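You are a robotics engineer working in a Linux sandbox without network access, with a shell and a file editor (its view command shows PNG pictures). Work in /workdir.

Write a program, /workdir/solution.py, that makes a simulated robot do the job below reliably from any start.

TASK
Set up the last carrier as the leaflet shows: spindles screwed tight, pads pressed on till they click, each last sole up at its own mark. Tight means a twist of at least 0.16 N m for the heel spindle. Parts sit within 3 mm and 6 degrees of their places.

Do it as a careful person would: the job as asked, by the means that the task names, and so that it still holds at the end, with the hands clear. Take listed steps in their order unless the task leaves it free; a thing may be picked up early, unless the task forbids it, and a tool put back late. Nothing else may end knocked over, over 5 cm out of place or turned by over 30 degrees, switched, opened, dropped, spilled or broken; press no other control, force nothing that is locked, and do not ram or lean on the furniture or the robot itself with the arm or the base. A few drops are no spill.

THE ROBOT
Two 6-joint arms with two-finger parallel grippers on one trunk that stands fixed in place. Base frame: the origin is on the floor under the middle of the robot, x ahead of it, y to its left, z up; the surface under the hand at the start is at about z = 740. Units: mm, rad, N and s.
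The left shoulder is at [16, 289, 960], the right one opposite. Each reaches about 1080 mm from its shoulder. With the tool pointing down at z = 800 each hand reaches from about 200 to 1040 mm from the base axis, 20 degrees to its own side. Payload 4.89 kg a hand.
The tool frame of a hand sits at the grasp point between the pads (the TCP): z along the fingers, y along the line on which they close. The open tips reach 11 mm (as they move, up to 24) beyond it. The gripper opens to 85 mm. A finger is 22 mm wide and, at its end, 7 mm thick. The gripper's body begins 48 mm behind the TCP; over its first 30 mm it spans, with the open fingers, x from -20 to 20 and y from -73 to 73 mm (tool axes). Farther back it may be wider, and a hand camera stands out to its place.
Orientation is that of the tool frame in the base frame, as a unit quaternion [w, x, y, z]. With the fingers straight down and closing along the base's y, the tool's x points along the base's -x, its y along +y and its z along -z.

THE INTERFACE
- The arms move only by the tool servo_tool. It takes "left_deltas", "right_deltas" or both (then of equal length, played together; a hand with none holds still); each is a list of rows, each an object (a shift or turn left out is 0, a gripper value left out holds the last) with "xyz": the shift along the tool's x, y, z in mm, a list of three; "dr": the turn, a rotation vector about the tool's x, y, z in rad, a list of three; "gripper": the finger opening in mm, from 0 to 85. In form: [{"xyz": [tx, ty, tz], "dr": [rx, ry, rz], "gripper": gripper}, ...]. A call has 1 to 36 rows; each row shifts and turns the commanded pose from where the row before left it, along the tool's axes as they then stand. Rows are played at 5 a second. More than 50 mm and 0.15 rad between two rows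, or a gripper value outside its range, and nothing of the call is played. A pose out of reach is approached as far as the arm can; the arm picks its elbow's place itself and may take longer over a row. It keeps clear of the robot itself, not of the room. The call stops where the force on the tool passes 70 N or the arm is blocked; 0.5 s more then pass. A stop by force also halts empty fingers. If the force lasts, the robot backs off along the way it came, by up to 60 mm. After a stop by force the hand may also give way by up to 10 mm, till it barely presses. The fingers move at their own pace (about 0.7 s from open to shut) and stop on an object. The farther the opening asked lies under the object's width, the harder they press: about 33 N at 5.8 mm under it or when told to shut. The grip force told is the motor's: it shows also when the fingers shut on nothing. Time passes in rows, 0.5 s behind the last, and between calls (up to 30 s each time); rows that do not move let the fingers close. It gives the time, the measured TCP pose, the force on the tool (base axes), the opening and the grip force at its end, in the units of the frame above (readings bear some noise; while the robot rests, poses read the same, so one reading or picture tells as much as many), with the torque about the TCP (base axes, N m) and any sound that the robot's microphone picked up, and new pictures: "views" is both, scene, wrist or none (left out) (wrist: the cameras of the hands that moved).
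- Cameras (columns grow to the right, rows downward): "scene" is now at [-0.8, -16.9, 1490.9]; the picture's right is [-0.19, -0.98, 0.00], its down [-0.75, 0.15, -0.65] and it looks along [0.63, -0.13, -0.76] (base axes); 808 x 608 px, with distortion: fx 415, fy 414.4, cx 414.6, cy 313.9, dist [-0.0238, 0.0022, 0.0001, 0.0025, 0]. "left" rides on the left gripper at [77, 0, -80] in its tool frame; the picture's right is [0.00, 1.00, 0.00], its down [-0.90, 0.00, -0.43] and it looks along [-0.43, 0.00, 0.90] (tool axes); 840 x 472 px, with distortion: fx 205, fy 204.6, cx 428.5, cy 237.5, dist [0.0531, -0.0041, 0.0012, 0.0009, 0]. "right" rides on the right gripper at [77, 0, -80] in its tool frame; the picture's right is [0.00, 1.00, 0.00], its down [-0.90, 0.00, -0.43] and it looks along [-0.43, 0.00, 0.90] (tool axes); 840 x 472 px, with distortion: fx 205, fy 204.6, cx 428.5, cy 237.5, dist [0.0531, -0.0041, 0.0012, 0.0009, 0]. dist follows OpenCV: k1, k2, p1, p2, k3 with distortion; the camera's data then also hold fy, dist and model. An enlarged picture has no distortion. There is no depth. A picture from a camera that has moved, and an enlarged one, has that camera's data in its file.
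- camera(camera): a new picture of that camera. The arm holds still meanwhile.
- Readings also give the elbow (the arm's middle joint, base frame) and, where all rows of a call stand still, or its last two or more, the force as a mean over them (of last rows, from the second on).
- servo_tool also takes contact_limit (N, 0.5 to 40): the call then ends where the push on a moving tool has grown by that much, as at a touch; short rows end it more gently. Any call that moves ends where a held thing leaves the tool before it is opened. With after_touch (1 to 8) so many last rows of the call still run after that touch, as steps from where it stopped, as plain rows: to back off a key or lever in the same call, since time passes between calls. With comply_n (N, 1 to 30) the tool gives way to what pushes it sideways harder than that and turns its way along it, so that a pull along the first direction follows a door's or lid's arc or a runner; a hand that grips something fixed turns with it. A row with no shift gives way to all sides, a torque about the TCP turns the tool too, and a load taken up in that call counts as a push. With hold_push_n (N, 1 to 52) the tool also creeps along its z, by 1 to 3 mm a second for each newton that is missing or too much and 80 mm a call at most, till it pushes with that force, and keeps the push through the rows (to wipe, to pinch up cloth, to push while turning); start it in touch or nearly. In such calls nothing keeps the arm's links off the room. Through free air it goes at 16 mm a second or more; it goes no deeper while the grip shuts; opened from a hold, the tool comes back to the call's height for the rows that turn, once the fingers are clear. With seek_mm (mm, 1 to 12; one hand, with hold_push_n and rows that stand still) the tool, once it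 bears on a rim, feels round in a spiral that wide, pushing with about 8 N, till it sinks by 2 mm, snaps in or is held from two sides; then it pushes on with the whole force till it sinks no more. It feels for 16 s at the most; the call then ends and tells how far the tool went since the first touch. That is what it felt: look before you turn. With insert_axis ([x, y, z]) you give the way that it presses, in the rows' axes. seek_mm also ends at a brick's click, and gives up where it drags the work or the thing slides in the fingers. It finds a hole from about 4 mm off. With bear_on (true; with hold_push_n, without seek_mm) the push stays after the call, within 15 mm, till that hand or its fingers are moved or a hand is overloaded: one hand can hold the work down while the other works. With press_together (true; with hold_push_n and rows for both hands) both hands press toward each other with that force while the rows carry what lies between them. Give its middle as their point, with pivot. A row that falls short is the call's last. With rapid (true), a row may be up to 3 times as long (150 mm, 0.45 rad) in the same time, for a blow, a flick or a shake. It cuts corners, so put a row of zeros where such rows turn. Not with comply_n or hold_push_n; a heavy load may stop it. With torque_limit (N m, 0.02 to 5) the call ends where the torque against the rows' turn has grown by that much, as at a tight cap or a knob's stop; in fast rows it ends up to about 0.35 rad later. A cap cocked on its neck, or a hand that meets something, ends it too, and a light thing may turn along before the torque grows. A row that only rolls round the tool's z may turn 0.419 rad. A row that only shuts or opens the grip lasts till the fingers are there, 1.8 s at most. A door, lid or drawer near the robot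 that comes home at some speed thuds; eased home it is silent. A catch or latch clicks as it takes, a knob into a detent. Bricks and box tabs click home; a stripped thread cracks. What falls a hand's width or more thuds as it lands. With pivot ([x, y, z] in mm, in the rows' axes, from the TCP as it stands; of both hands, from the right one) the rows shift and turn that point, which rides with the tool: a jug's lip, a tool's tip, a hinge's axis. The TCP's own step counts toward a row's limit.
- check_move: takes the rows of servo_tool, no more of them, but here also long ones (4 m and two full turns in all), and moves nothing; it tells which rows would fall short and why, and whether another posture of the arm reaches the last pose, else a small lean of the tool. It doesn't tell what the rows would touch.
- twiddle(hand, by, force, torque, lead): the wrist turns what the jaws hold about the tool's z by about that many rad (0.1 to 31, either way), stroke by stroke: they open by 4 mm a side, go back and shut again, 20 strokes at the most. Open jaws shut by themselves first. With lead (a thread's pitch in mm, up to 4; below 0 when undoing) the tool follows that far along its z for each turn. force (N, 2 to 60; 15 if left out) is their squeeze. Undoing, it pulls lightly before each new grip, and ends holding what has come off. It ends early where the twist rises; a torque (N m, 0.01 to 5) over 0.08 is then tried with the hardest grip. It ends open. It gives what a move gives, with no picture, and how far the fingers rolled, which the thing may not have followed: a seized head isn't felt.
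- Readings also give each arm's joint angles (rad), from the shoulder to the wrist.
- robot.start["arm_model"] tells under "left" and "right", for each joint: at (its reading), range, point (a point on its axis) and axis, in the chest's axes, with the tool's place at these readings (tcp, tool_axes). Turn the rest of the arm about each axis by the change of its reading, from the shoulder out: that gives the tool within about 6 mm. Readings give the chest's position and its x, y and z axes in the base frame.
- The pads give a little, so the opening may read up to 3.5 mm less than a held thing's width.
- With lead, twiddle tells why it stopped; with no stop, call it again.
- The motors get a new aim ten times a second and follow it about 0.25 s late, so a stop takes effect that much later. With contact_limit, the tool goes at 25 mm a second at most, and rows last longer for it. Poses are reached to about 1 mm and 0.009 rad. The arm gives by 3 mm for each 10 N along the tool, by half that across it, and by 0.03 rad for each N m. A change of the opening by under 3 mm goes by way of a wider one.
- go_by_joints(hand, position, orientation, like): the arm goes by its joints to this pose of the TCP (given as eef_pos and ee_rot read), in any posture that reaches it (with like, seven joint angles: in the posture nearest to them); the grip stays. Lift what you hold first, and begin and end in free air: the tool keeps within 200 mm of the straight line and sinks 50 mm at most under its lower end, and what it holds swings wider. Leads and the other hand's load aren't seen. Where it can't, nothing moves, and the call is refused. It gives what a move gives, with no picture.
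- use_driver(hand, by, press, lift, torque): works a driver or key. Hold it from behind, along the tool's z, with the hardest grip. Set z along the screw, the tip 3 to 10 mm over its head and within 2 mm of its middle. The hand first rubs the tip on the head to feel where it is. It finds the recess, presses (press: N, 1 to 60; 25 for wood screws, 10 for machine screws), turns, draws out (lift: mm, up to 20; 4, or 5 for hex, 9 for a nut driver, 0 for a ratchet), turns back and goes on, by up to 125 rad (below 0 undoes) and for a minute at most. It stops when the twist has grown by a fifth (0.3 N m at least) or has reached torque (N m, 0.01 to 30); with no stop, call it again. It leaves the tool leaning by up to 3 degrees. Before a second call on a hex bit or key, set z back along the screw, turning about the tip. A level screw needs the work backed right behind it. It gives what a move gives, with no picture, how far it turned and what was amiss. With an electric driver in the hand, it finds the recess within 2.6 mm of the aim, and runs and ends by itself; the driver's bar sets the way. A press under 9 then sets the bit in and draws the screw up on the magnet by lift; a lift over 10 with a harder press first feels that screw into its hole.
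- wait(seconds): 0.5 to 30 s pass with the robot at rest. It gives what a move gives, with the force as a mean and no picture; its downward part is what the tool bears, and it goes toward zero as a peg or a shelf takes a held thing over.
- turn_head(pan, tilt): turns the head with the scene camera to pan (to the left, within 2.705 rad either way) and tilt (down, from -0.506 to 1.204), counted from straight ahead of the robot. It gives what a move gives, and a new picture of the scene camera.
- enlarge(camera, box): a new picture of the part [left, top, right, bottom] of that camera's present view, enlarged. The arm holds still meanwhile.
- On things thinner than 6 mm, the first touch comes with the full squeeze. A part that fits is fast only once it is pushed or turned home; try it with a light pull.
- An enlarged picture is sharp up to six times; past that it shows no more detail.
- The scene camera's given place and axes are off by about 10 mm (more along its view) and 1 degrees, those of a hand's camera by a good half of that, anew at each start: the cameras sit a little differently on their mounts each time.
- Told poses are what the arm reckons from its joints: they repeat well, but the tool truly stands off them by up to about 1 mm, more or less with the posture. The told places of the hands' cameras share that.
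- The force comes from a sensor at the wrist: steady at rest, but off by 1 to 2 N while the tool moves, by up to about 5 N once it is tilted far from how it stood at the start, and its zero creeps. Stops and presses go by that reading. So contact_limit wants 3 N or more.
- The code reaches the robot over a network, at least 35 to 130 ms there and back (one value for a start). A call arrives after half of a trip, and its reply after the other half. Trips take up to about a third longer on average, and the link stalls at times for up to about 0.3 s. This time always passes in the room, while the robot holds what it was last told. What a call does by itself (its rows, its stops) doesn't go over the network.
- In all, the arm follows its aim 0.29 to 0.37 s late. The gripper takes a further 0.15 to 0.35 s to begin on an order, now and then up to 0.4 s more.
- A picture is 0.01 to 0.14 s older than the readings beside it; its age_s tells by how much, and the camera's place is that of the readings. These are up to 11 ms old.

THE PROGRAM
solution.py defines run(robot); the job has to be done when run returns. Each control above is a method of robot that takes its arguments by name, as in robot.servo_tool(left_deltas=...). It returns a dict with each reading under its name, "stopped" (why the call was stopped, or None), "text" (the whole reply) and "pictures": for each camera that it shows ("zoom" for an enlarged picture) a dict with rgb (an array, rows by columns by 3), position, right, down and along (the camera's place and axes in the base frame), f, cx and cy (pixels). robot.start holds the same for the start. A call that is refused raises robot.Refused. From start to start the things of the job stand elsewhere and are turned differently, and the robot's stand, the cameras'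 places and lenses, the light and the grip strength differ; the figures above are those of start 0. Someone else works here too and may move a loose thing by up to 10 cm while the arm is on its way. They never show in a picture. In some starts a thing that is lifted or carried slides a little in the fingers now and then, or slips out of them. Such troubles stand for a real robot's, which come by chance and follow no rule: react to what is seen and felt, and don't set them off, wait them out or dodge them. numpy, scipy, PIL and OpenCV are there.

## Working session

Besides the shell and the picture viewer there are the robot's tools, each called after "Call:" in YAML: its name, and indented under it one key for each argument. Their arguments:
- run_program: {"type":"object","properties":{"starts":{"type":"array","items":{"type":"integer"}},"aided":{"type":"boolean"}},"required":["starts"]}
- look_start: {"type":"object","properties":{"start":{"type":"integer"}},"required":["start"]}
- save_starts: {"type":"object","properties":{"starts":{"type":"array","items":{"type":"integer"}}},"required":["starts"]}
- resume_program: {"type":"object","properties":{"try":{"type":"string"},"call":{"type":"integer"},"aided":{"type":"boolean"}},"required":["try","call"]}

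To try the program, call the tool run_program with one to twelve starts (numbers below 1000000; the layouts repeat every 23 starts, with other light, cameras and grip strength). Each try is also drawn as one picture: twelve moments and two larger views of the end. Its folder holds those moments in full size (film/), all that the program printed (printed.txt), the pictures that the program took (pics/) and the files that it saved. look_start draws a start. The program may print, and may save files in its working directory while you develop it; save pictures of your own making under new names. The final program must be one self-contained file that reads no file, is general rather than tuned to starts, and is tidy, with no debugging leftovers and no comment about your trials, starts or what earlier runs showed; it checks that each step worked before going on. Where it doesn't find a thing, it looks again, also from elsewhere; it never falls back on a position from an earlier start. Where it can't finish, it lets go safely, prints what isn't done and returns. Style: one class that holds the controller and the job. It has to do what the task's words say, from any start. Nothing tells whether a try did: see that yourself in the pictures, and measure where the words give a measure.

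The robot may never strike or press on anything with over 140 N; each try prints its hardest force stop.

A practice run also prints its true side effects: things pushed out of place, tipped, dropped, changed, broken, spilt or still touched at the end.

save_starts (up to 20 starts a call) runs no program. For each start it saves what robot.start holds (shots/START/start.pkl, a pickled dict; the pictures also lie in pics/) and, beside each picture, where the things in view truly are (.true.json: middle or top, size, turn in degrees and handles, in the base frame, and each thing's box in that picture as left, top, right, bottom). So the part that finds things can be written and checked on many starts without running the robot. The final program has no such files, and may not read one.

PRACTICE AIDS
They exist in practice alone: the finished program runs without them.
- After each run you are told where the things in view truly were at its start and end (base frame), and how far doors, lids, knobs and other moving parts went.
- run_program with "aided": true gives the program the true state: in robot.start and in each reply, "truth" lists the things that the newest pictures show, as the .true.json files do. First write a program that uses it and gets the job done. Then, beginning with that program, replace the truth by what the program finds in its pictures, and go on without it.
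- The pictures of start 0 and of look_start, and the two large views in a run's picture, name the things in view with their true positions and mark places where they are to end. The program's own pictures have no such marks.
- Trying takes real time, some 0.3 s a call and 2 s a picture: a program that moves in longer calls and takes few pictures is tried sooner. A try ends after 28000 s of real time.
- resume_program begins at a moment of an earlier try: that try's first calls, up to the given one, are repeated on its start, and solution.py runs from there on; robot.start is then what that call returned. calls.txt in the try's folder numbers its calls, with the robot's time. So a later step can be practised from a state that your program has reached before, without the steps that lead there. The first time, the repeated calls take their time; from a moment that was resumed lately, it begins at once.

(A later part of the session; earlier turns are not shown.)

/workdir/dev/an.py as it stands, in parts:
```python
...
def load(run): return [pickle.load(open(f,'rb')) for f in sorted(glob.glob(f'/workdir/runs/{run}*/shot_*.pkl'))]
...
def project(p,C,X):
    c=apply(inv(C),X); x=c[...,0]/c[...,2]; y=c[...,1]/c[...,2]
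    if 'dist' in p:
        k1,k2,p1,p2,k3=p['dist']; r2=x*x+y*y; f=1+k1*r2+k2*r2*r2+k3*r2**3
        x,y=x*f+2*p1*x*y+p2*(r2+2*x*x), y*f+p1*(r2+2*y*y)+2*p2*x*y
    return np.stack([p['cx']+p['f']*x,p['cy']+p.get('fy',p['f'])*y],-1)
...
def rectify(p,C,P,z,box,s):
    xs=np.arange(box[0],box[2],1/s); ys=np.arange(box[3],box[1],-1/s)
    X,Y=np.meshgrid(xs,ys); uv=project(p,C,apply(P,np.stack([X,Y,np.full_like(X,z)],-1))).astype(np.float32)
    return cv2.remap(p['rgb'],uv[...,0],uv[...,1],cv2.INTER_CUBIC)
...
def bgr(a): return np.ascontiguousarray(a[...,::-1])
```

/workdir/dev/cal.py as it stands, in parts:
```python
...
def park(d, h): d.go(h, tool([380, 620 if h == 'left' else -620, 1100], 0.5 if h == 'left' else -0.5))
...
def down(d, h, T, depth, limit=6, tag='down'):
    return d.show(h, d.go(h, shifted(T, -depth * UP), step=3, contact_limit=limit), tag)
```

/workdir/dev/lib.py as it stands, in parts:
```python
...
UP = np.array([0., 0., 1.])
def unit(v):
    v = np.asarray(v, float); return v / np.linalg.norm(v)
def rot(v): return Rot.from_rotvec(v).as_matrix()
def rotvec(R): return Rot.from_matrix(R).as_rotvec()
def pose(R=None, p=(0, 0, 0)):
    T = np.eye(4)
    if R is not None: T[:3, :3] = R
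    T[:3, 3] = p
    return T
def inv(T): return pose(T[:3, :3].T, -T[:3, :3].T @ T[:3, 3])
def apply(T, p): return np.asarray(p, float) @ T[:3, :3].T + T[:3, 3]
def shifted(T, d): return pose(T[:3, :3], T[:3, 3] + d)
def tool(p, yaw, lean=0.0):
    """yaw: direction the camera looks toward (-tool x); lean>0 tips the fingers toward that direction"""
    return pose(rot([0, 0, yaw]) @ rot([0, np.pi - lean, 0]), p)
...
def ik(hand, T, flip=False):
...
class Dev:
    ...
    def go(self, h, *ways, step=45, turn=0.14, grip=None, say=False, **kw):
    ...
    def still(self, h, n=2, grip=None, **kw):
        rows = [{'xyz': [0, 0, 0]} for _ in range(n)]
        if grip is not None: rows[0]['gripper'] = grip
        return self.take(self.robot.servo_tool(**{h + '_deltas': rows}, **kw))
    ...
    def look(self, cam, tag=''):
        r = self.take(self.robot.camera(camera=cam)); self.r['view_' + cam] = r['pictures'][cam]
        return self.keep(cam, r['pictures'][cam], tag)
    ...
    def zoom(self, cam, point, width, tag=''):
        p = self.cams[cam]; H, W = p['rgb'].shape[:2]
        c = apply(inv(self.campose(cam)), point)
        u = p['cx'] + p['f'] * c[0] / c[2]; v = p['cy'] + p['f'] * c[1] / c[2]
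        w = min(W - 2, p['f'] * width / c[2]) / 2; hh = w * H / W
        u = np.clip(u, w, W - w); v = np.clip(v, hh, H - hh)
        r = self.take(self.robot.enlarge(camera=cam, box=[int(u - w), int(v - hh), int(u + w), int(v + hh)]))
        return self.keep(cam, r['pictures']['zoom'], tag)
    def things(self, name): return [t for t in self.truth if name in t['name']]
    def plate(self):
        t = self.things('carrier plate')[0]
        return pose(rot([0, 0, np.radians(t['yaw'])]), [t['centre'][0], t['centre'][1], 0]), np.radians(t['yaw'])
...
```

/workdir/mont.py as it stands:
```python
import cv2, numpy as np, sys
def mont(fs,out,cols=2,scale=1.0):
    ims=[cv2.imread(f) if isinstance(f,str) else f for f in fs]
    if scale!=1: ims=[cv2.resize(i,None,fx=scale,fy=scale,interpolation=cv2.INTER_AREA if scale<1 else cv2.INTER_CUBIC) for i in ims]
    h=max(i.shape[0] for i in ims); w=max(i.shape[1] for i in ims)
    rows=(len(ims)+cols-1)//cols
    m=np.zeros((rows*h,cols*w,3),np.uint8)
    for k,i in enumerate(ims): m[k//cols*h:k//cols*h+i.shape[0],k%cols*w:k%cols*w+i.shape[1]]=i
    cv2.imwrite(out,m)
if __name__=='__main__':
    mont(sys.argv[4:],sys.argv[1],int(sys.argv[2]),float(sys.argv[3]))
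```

View /workdir/pics/m1.png

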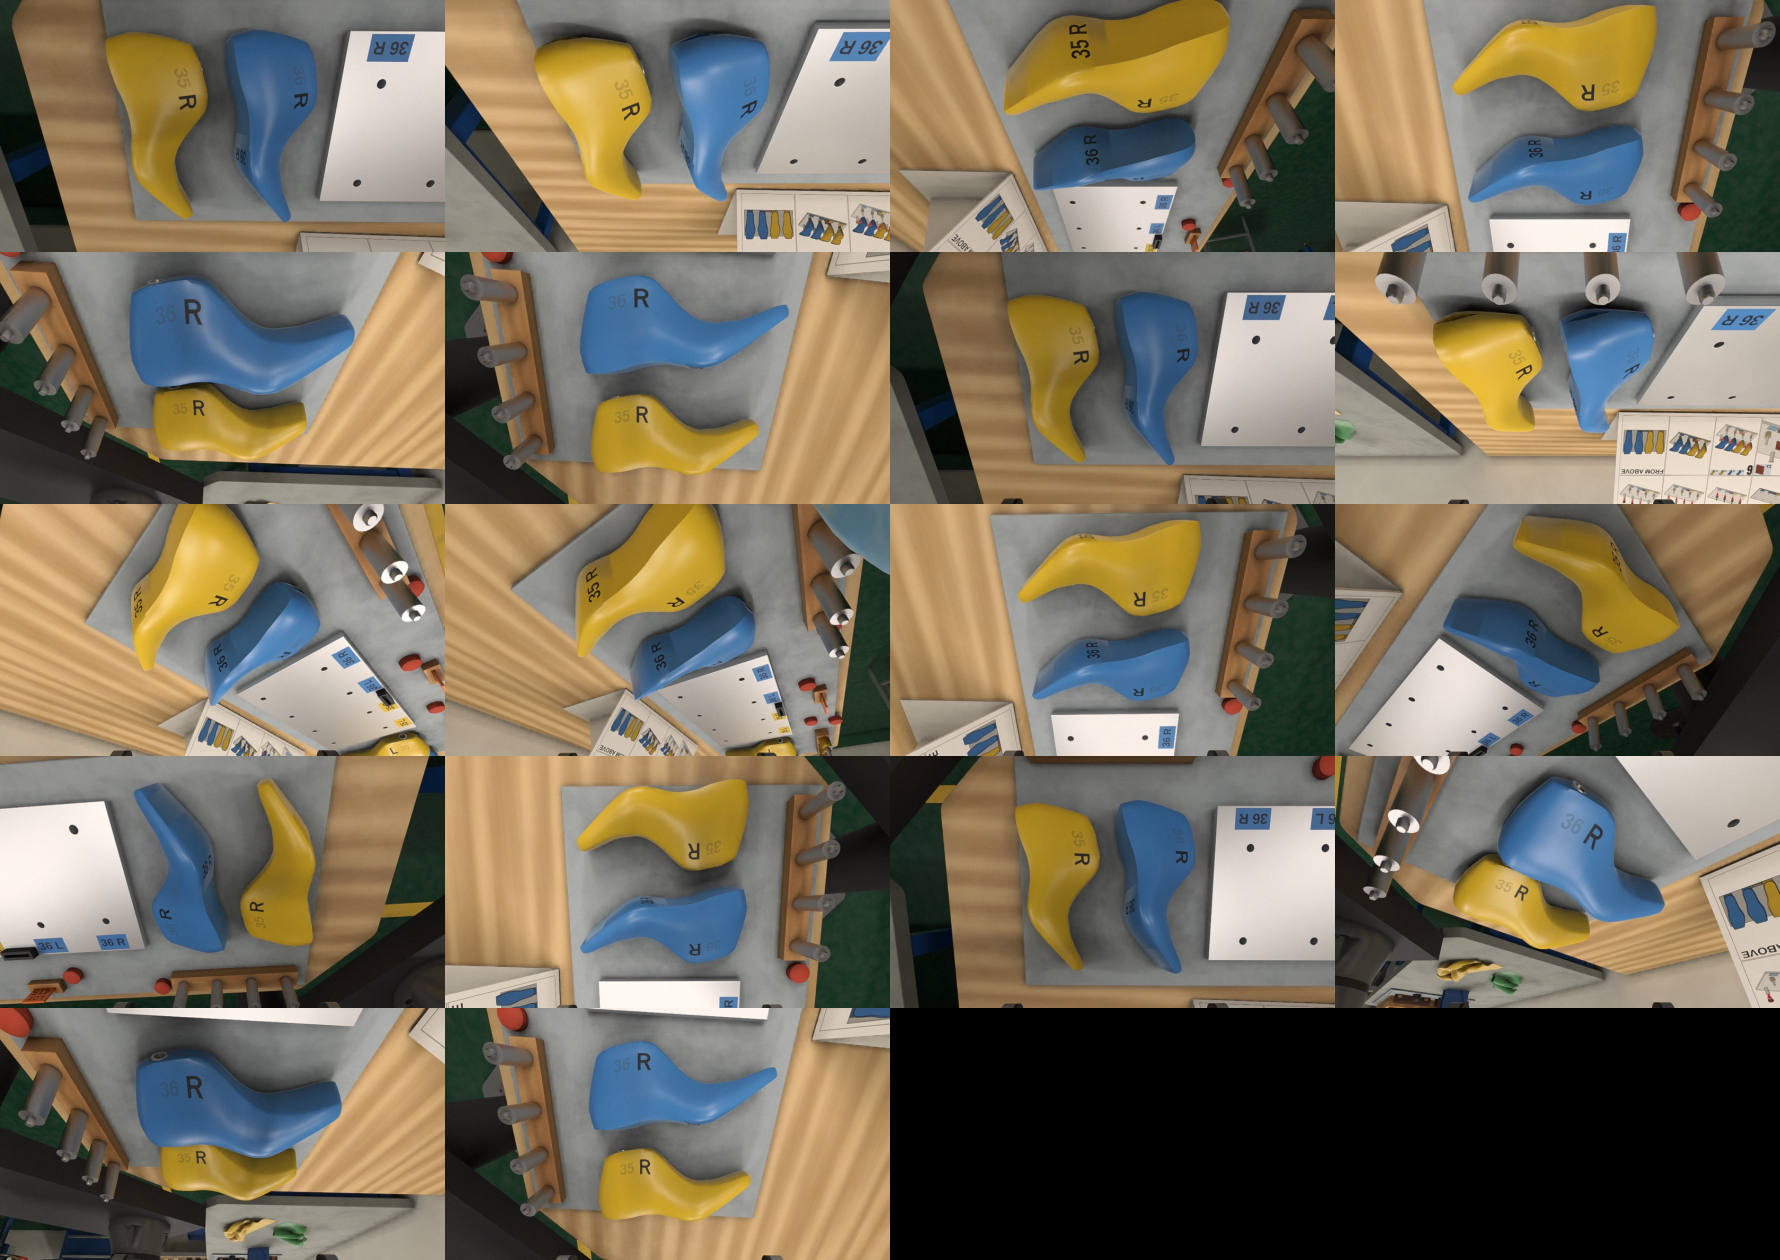

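```bash
cd /workdir/dev && cat > fitlast.py <<'E'
from an import *
from scipy.interpolate import PchipInterpolator, CubicSpline
from scipy.ndimage import map_coordinates
XS=np.array([0,2,7,16,30,48,66,84,102,120,138,156,176,196,214,225,229.])-114.5
FR=np.array([0,.1,.28,.5,.72,.9,1.])
def interp_mat(xs,xd): return CubicSpline(np.arange(len(xs)),np.eye(len(xs)),bc_type='natural')(xd)
ti=np.linspace(0,len(XS)-1,4*(len(XS)-1)+1); WX=interp_mat(XS,ti); XD=PchipInterpolator(np.arange(len(XS)),XS)(ti)
fi=np.linspace(0,len(FR)-1,2*(len(FR)-1)+1); WF=interp_mat(FR,fi); FD=WF@FR
def mesh(A):
    B=WX@A; z=B[:,:1]+(B[:,1:2]-B[:,:1])*FD; c=B[:,2:3]+(B[:,3:4]-B[:,2:3])*FD; h=B[:,4:]@WF.T; x=XD[:,None]+0*z
    return np.concatenate([np.stack([x,c+h,z],-1),np.stack([x,c-h,z],-1)[:,::-1]],1)
def field(m):
    obj=(m==2).astype(np.uint8); bg=(m==0).astype(np.uint8); unk=(m==1).astype(np.uint8)
    sd=cv2.distanceTransform(1-obj,cv2.DIST_L2,5)-cv2.distanceTransform(obj,cv2.DIST_L2,5); sd-=0.5*np.sign(sd)
    sd=cv2.GaussianBlur(sd,(0,0),1.0)
    du=cv2.distanceTransform(1-unk,cv2.DIST_L2,5) if unk.any() else np.full(m.shape,999.)
    return sd,(du>np.abs(sd)+2.5)|((sd>0)&(du>2.5))
def outline(uv,shape):
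    m=np.zeros(shape,np.uint8); q=np.round(uv*8).astype(np.int32)
    for i in range(len(q)-1): cv2.fillConvexPoly(m,cv2.convexHull(q[i:i+2].reshape(-1,2)),1,shift=3)
    d=cv2.distanceTransform(m,cv2.DIST_L2,3); f=uv.reshape(-1,2)
    ok=(f[:,0]>2)&(f[:,0]<shape[1]-3)&(f[:,1]>2)&(f[:,1]<shape[0]-3)
    return np.flatnonzero(ok&(map_coordinates(d,f.T[::-1],order=1)<1.3)),m
def lying(P,c,yaw,pitch=6.4,side=1):
    x=np.array([np.cos(np.radians(yaw)),np.sin(np.radians(yaw)),np.tan(np.radians(pitch))]); x=unit(x)
    z0=unit(np.cross(UP,x))*side; n=np.cross(x,z0)*side; a=np.arcsin(-0.208/n[2]); z=z0*np.cos(a)+n*np.sin(a)
    return P@pose(np.array([x,np.cross(z,x),z]).T,c)
if __name__=='__main__':
    M,P=pickle.load(open('lastmasks.pkl','rb')); S=[s for s in load('005')+load('004') if s['tag']=='lasts']
    V=[]
    for s,(y,b,occ,C) in zip(S,M):
        for k,(o,other) in enumerate(((b,y),(y,b))):
            m=np.where(o,2,np.where(occ|(cv2.dilate(other.astype(np.uint8),np.ones((7,7)))>0),1,0)); V.append((k,s['pic'],C,m)+field(m))
    for p,C,m in pickle.load(open('lastviews.pkl','rb')): V.append((2,p,C,m)+field(m))
    u=XS+114.5
    A=np.c_[np.interp(u,[0,7,50,100,150,190,229],[-30,-42,-40,-38,-50,-35,-8]),np.interp(u,[0,7,16,30,80,100,130,170,229],[0,25,42,50,48,30,5,-5,5]),0*u,0*u,
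            np.interp(u,[0,2,7,16,40,90,150,200,225,229],[5,12,20,26,29,30,42,36,26,20])[:,None]*[0.9,1,0.97,0.8,0.6,0.45,0.3]]
    X=pickle.load(open('hull2.pkl','rb')); ex=-unit([0.84,-0.12,0.53]); ez=np.array([-0.02,0.97,0.25]); ez=unit(ez-ex*(ez@ex))
    T=[lying(P,[280,4.5,779.4],98),lying(P,[411,4.5,779.4],98),pose(np.array([ex,np.cross(ez,ex),ez]).T,[12,4,12])]
    T0=[t.copy() for t in T]; sc=np.array([223/229,84/85,1.]); A0=A.copy()
    for it in range(26):
        N=mesh(A); rows=[];res=[]; nA=A.size; dN=np.stack([(mesh(A+e.reshape(A.shape))-N).reshape(-1,3) for e in np.eye(nA)*1e-3],-1)*1e3 if it>=4 else np.zeros((N.size//3,3,nA))
        H=np.zeros((nA+18,nA+18)); g=np.zeros(nA+18); rms=[]; ims=[]
        for k,p,C,m,sd,valid in V:
            s=sc if k==1 else np.ones(3); uv=project(p,C,apply(T[k],N*s)); idx,mm=outline(uv,m.shape); f=uv.reshape(-1,2)[idx]; q=np.round(f).astype(int)
            idx=idx[valid[q[:,1],q[:,0]]]; Y=N.reshape(-1,3)[idx]*s; z=apply(inv(C)@T[k],Y)[:,2]/p['f']
            F=lambda Y: map_coordinates(sd,project(p,C,apply(T[k],Y)).T[::-1],order=1,mode='nearest')*z
            r=F(Y); G=np.stack([(F(Y+e)-F(Y-e))/0.6 for e in np.eye(3)*0.3],1)
            J=np.zeros((len(r),nA+18)); J[:,:nA]=np.einsum('ij,ijk->ik',G*s,dN[idx]); J[:,nA+6*k:nA+6*k+6]=np.c_[G,np.cross(Y,G)/100]
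            w=1/(1+(r/max(0.6,8*0.8**it))**2); H+=J.T@(J*w[:,None]); g+=J.T@(w*r); rms.append(np.median(np.abs(r)))
            if it==25:
                v=bgr(p['rgb']).copy(); cv2.drawContours(v,cv2.findContours(mm,cv2.RETR_EXTERNAL,cv2.CHAIN_APPROX_NONE)[0],-1,(0,0,255),1); ims.append(v[:,100:740])
        n=len(XS); D2=np.zeros((n-2,n))
        for i in range(n-2): a,b=XS[i+1]-XS[i],XS[i+2]-XS[i+1]; D2[i,i:i+3]=np.array([1/a,-1/a-1/b,1/b])*min(a,b)
        E=np.zeros((5,11))
        for i in range(5): a,b=FR[i+1]-FR[i],FR[i+2]-FR[i+1]; E[i,4+i:7+i]=np.array([1/a,-1/a-1/b,1/b])*0.15*(0.4 if i in (0,4) else 1)
        wt=np.ones(11); wt[2:4]=3
        L=np.r_[np.kron(D2,np.diag(wt))*0.35,np.kron(np.eye(n),E)*0.25,np.kron(np.eye(n),[[0,0,1,-1]+[0]*7])*0.3]
        H[:nA,:nA]+=L.T@L+np.eye(nA)*1.0; g[:nA]+=L.T@L@A.ravel()
        for k in range(3):
            sl=slice(nA+6*k,nA+6*k+6); E=inv(T0[k])@T[k]; wk=(1e-2 if k==2 else 300); H[sl,sl]+=np.eye(6)*wk; g[sl]+=wk*np.r_[E[:3,3],rotvec(E[:3,:3])*100]*(k<2)
        d=-np.linalg.solve(H,g); A+=d[:nA].reshape(A.shape)
        for k in range(3): e=d[nA+6*k:nA+6*k+6]; T[k]=T[k]@pose(rot(e[3:]/100),e[:3])
        if it%5==0: print(it,np.median(rms[:36]),np.median(rms[36:]))
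    print(np.round(A,1)); N=mesh(A).reshape(-1,3); print(N.min(0),N.max(0))
    for k in range(3): E=inv(T0[k])@T[k]; print(E[:3,3],np.degrees(rotvec(E[:3,:3])),apply(T[k],N*(sc if k==1 else 1))[:,2].min())
    pickle.dump((A,T,P),open('lastmodel.pkl','wb')); mont(ims[:36:3]+ims[36::2],'../pics/m1.png',5,0.6)
E
time python3 fitlast.py
```

```text
0 2.3744207236687638 8.719618420462886
5 0.6199746634831238 0.7175117994865261
10 0.3270511340576338 0.3501838413468739
15 0.31187489298959215 0.3024280863772034
20 0.3030237559943155 0.3361576411725117
25 0.3075540302029647 0.34480903221361764
[[-26.5 -14.4  -1.4  -1.8   3.8   5.2   7.4   6.3   2.4   1.   -0.9]
 [-35.9  -2.8  -1.7  -1.9   7.5   9.1  11.5  11.1   8.    4.3  -0.4]
 [-46.1  15.4  -1.4  -1.9  14.1  17.   19.2  17.8  12.9   7.   -0. ]
 [-48.1  36.5  -0.5  -1.6  21.7  24.1  23.   19.   14.    8.7   4.7]
 [-48.7  44.9  -0.3  -1.7  24.7  27.4  26.9  20.7  14.9  11.4   8.5]
 [-46.9  48.6  -0.1  -0.9  25.8  28.4  28.4  23.2  16.7  12.    9.6]
 [-43.7  50.2   0.    0.6  25.8  28.4  28.8  24.2  18.   13.2  10. ]
 [-41.3  48.9   0.1   2.3  26.3  29.4  29.5  25.   18.5  13.9   9.8]
 [-42.2  35.8   0.1   3.6  28.1  31.6  31.4  27.6  19.4  13.1   9.5]
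 [-45.1  16.1   0.    4.3  32.8  35.7  35.9  31.4  22.2  15.2   9.5]
 [-48.1   1.9  -0.1   4.1  37.3  39.5  40.2  36.1  27.2  18.8  12.1]
 [-46.1  -3.2   0.4   4.8  38.6  41.8  41.3  39.   32.1  24.2  15.8]
 [-37.1  -3.5   2.3   6.4  37.   39.1  39.   37.1  33.1  27.4  20.6]
 [-24.7  -0.1   4.5   8.   33.3  34.7  34.8  33.4  31.2  28.4  23.5]
 [-13.5   5.1   6.5   9.   29.4  30.7  30.5  29.5  27.9  26.5  23.7]
 [ -4.3   6.9   7.9   9.5  27.2  27.2  26.7  25.9  24.8  22.9  20.8]
 [  0.2   3.1   8.5   9.7  19.9  19.9  19.9  19.5  18.8  18.   17.4]]
[-114.5   -41.    -48.72] [114.5   43.19  50.51]
[-0.15 -0.01 -0.21] [-0.   -0.04  0.02] 747.8364433180026
[0.09 0.01 0.21] [0.02 0.03 0.01] 748.1350860255408
[-18.64  -0.12  15.23] [ 8.3  -4.83 -3.19] -52.53012404774505
real	0m3.938s
user	0m6.586s
sys	0m0.428s
```

View /workdir/pics/m1.png

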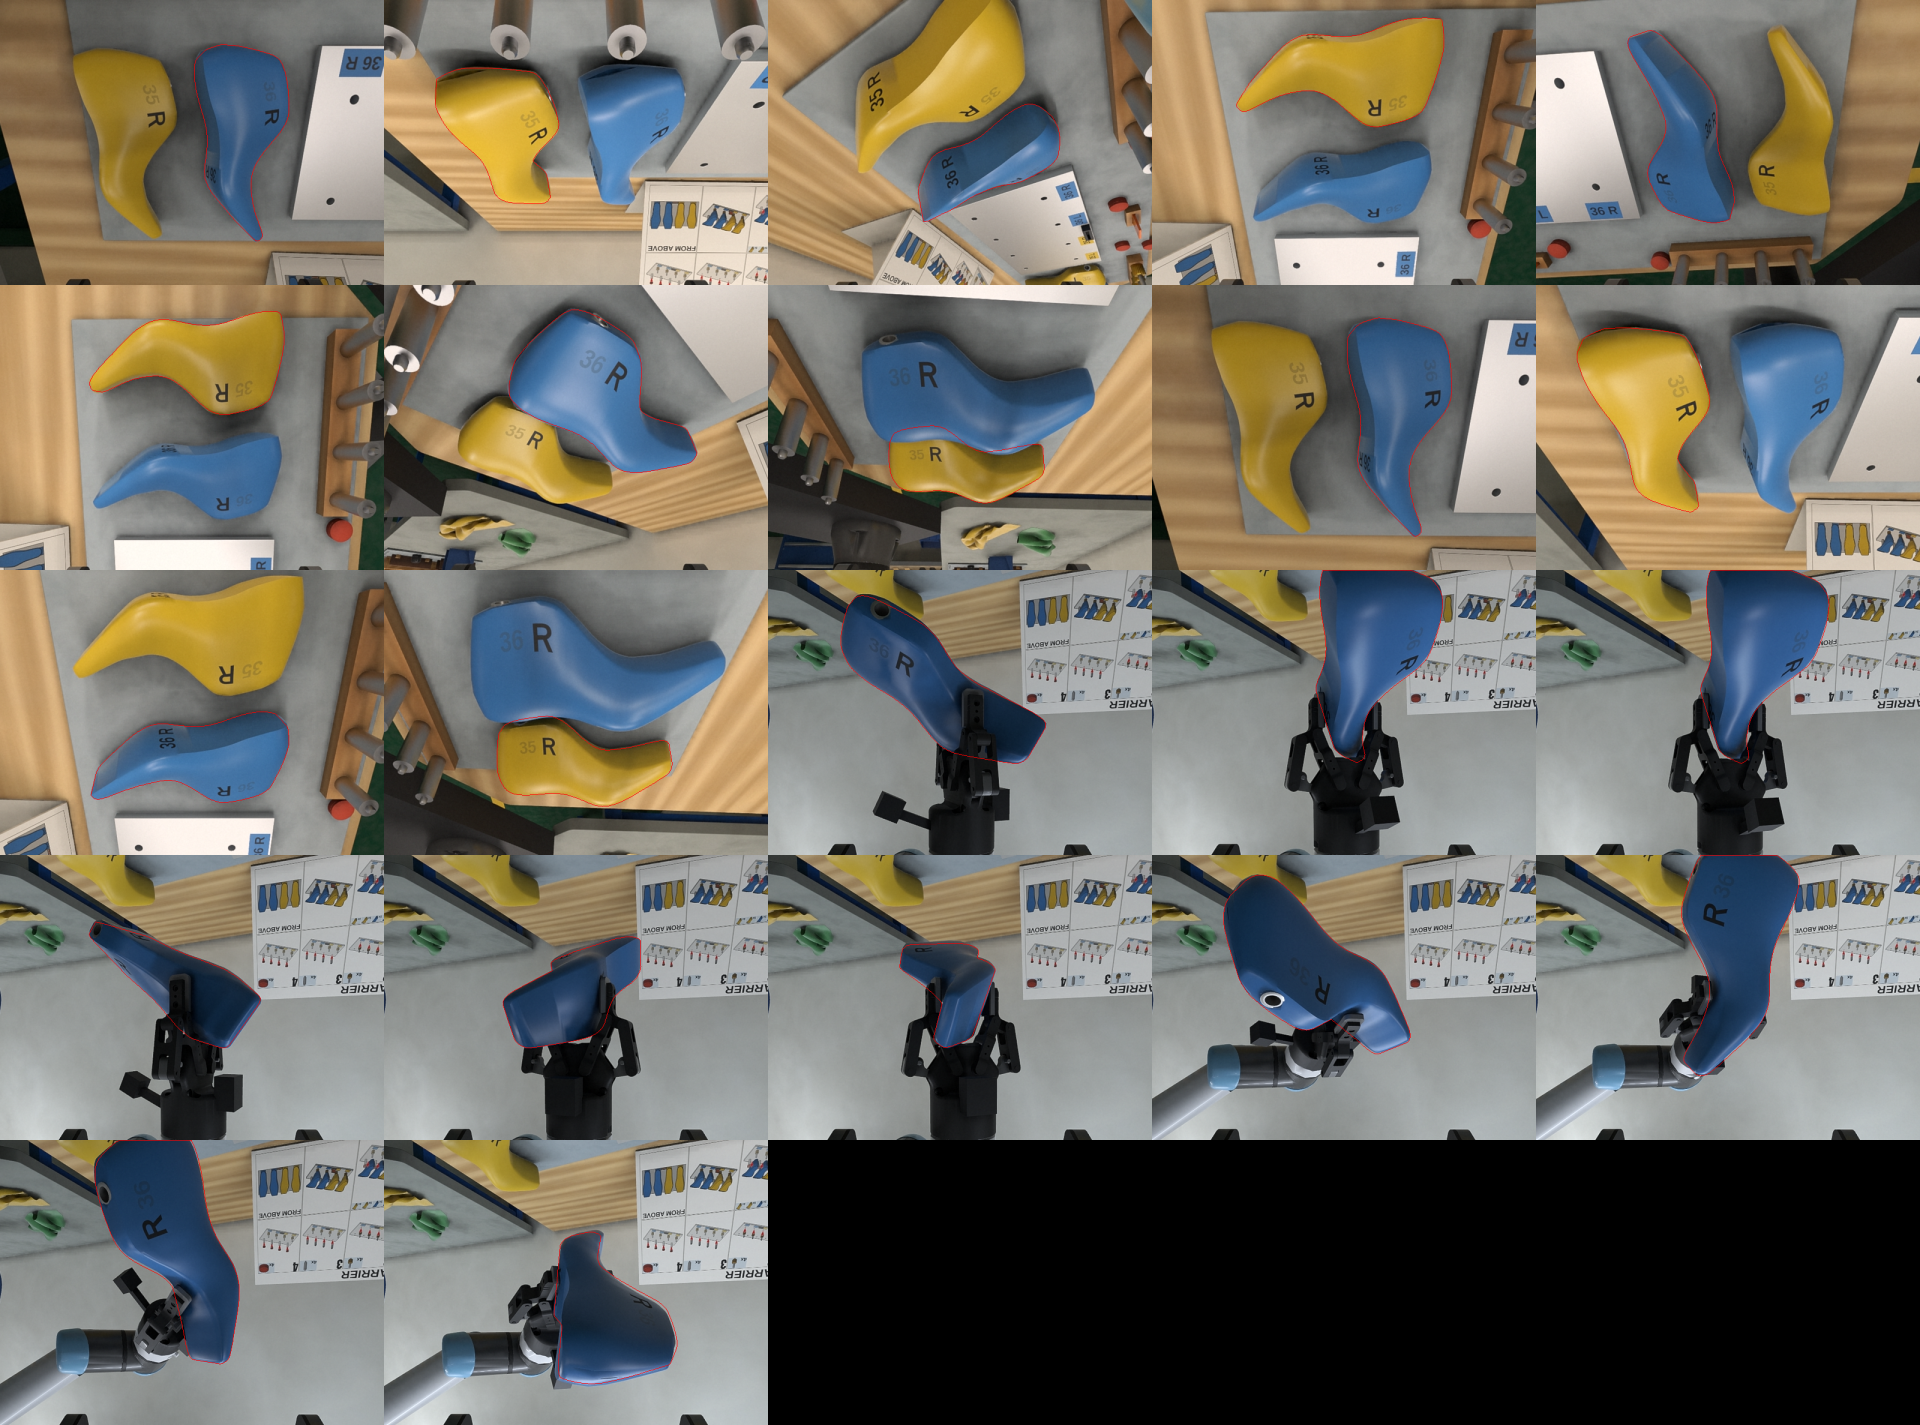

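```bash
cd /workdir/dev && cat > a10.py <<'E'
from fitlast import *
A,T,P=pickle.load(open('lastmodel.pkl','rb'))
V=[(p,C,T[2]) for p,C,m in pickle.load(open('lastviews.pkl','rb'))]
M,P=pickle.load(open('lastmasks.pkl','rb')); S=[s for s in load('005')+load('004') if s['tag']=='lasts']
V+=[(s['pic'],m[3],T[0]) for s,m in zip(S,M)]+[(s['pic'],m[3],T[1]) for s,m in zip(S,M)]
ims=[]
for i,(p,C,L) in enumerate(V):
    e=apply(inv(L),C[:3,3])-[-70,0,50]
    if unit(e)[2]>0.3:
        im=bgr(rectify(p,C,L,49.5,[-95,-25,-45,25],8)); im=(255*(im/255.)**0.6).astype(np.uint8)
        for k in range(0,400,40): cv2.line(im,(k,0),(k,399),(0,255,0) if k==200 else (90,90,90),1); cv2.line(im,(0,k),(399,k),(0,255,0) if k==200 else (90,90,90),1)
        cv2.putText(im,f'{i} {np.round(unit(e),2)}',(5,15),0,0.5,(0,255,255),1); ims.append(im)
mont(ims,'../pics/m1.png',5,0.9)
N=mesh(A); X=N.reshape(-1,3)
# centre of mass
vol=0;c=np.zeros(3)
for i in range(len(N)):
    m=cv2.moments(N[i,:,1:].astype(np.float32)); dx=np.gradient(XD)[i]; vol+=m['m00']*dx; c+=dx*np.array([XD[i]*m['m00'],m['m10'],m['m01']])
print(vol/1000,c/vol)
E
python3 a10.py
```

```text
681.9823056821982 [-15.19   1.42 -12.87]
```

View /workdir/pics/m1.png

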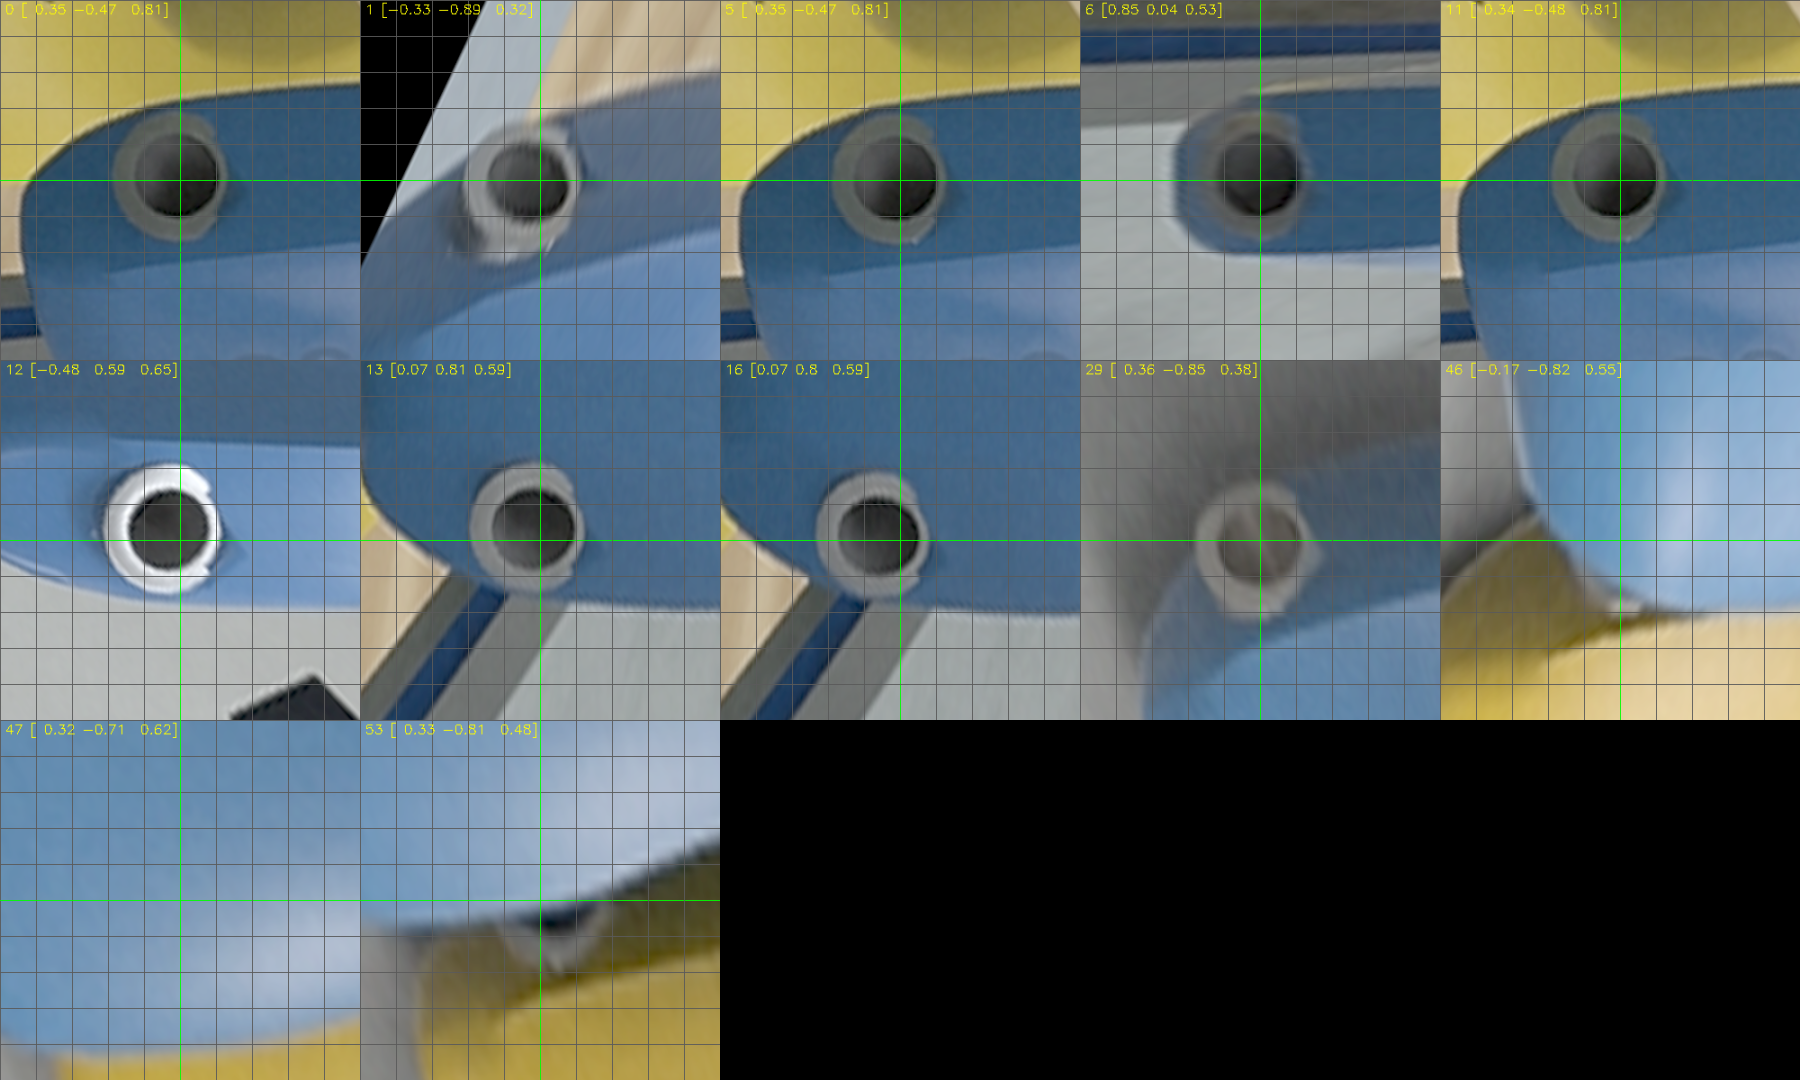

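```bash
cd /workdir
cat > dev/e6.py <<'E'
def lying(t, side):
    a = np.radians(t['yaw']); x = unit([np.cos(a), np.sin(a), np.tan(np.radians(6.4))])
    z0 = unit(np.cross(UP, x)) * side; n = np.cross(x, z0) * side; a = np.arcsin(-0.208 / n[2]); z = z0 * np.cos(a) + n * np.sin(a)
    return pose(np.array([x, np.cross(z, x), z]).T, t['centre'])
def pitch(t):
    zz = abs(np.cos(np.radians(t['tilt']))); H = t['foot_top_z'][1] - t['foot_top_z'][0] - 100 * zz
    s = np.linspace(0, np.sqrt(1 - zz * zz) * 0.93, 500); return np.degrees(np.arcsin(s[np.abs(t['size'][0] * s + t['size'][1] * np.sqrt(1 - zz * zz - s * s) - H).argmin()]))
def run(robot):
    d = Dev(robot); P0, yaw = d.plate(); h = 'right'; park(d, 'left'); k = int(robot.start['left_eef_pos'][0])
    grips = {588: [(-4, -13, 24, 0), (3, -15, 24, 0), (10, -19, 20, 0), (25, -23, 12, 0)], 579: [(-4, -13, 24, 0), (-4, -13, 24, 0.7), (3, -15, 24, 0.7), (20, -22, 15, 0.7)],
             514: [(-8, -11, 20, 0), (0, -14, 30, 0), (3, -15, 15, 0), (10, -19, 20, 0.7)], 535: [(0, -14, 24, 0), (0, -14, 24, 0.5), (-8, -11, 24, 0.5), (6, -17, 24, 0.5)]}[k]
    name = 'right-foot blue'
    d.go(h, tool(apply(P0, [290, 0, 930]), yaw + np.pi / 2))
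    for x0, z0, beta, lean in grips:
        d.look(h); t = d.things(name)[0]; L = lying(t, 1); b = np.radians(beta)
        y = L[:3, :3] @ [np.sin(b), 0, np.cos(b)]; z = L[:3, 1] * -np.sign(L[2, 1]); f = np.cross(y, z); f *= np.sign(f @ L[:3, 0])
        z, f = z * np.cos(lean) + f * np.sin(lean), f * np.cos(lean) - z * np.sin(lean)
        if lean > 0.3: f = -f
        G = pose(np.array([-f, np.cross(z, -f), z]).T, apply(L, [x0, 2, z0]) - 4 * z)
        q = ik(h, G)
        if abs(q[5]) > 3.0: G = G @ pose(rot([0, 0, np.pi]))
        q0 = ik(h, d.T(h)); q = ik(h, G); ways = [tool(apply(P0, [290, 0, 930]), yaw + np.pi / 2)]
        ways += [G @ pose(rot([0, 0, -q[5] * s]), [0, 0, -110]) for s in (1, 0.5, 0)]
        d.go(h, *ways, grip=85); d.go(h, G, step=20, contact_limit=10)
        r = d.still(h, 3, grip=20); w0 = r[h + '_opening']
        r = d.go(h, shifted(G, 20 * UP), shifted(G, 110 * UP), step=15); d.still(h, 5); d.zoom('scene', G[:3, 3] + 80 * UP, 450); t = d.things(name)[0]
        print('grip', x0, beta, lean, 'w', w0, d.r[h + '_opening'], d.r[h + '_gripper_force'], 'pitch', round(pitch(t)), 'tilt', t['tilt'], 'c0', apply(inv(G), L[:3, 3]).round(), 'c', apply(inv(d.T(h)), t['centre']).round(), r['stopped'])
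        d.go(h, shifted(G, 2 * UP), step=15); d.still(h, 2, grip=85); d.go(h, *ways[::-1])
E
cat dev/lib.py dev/cal.py dev/e6.py > solution.py
```

```text
(no output)
```

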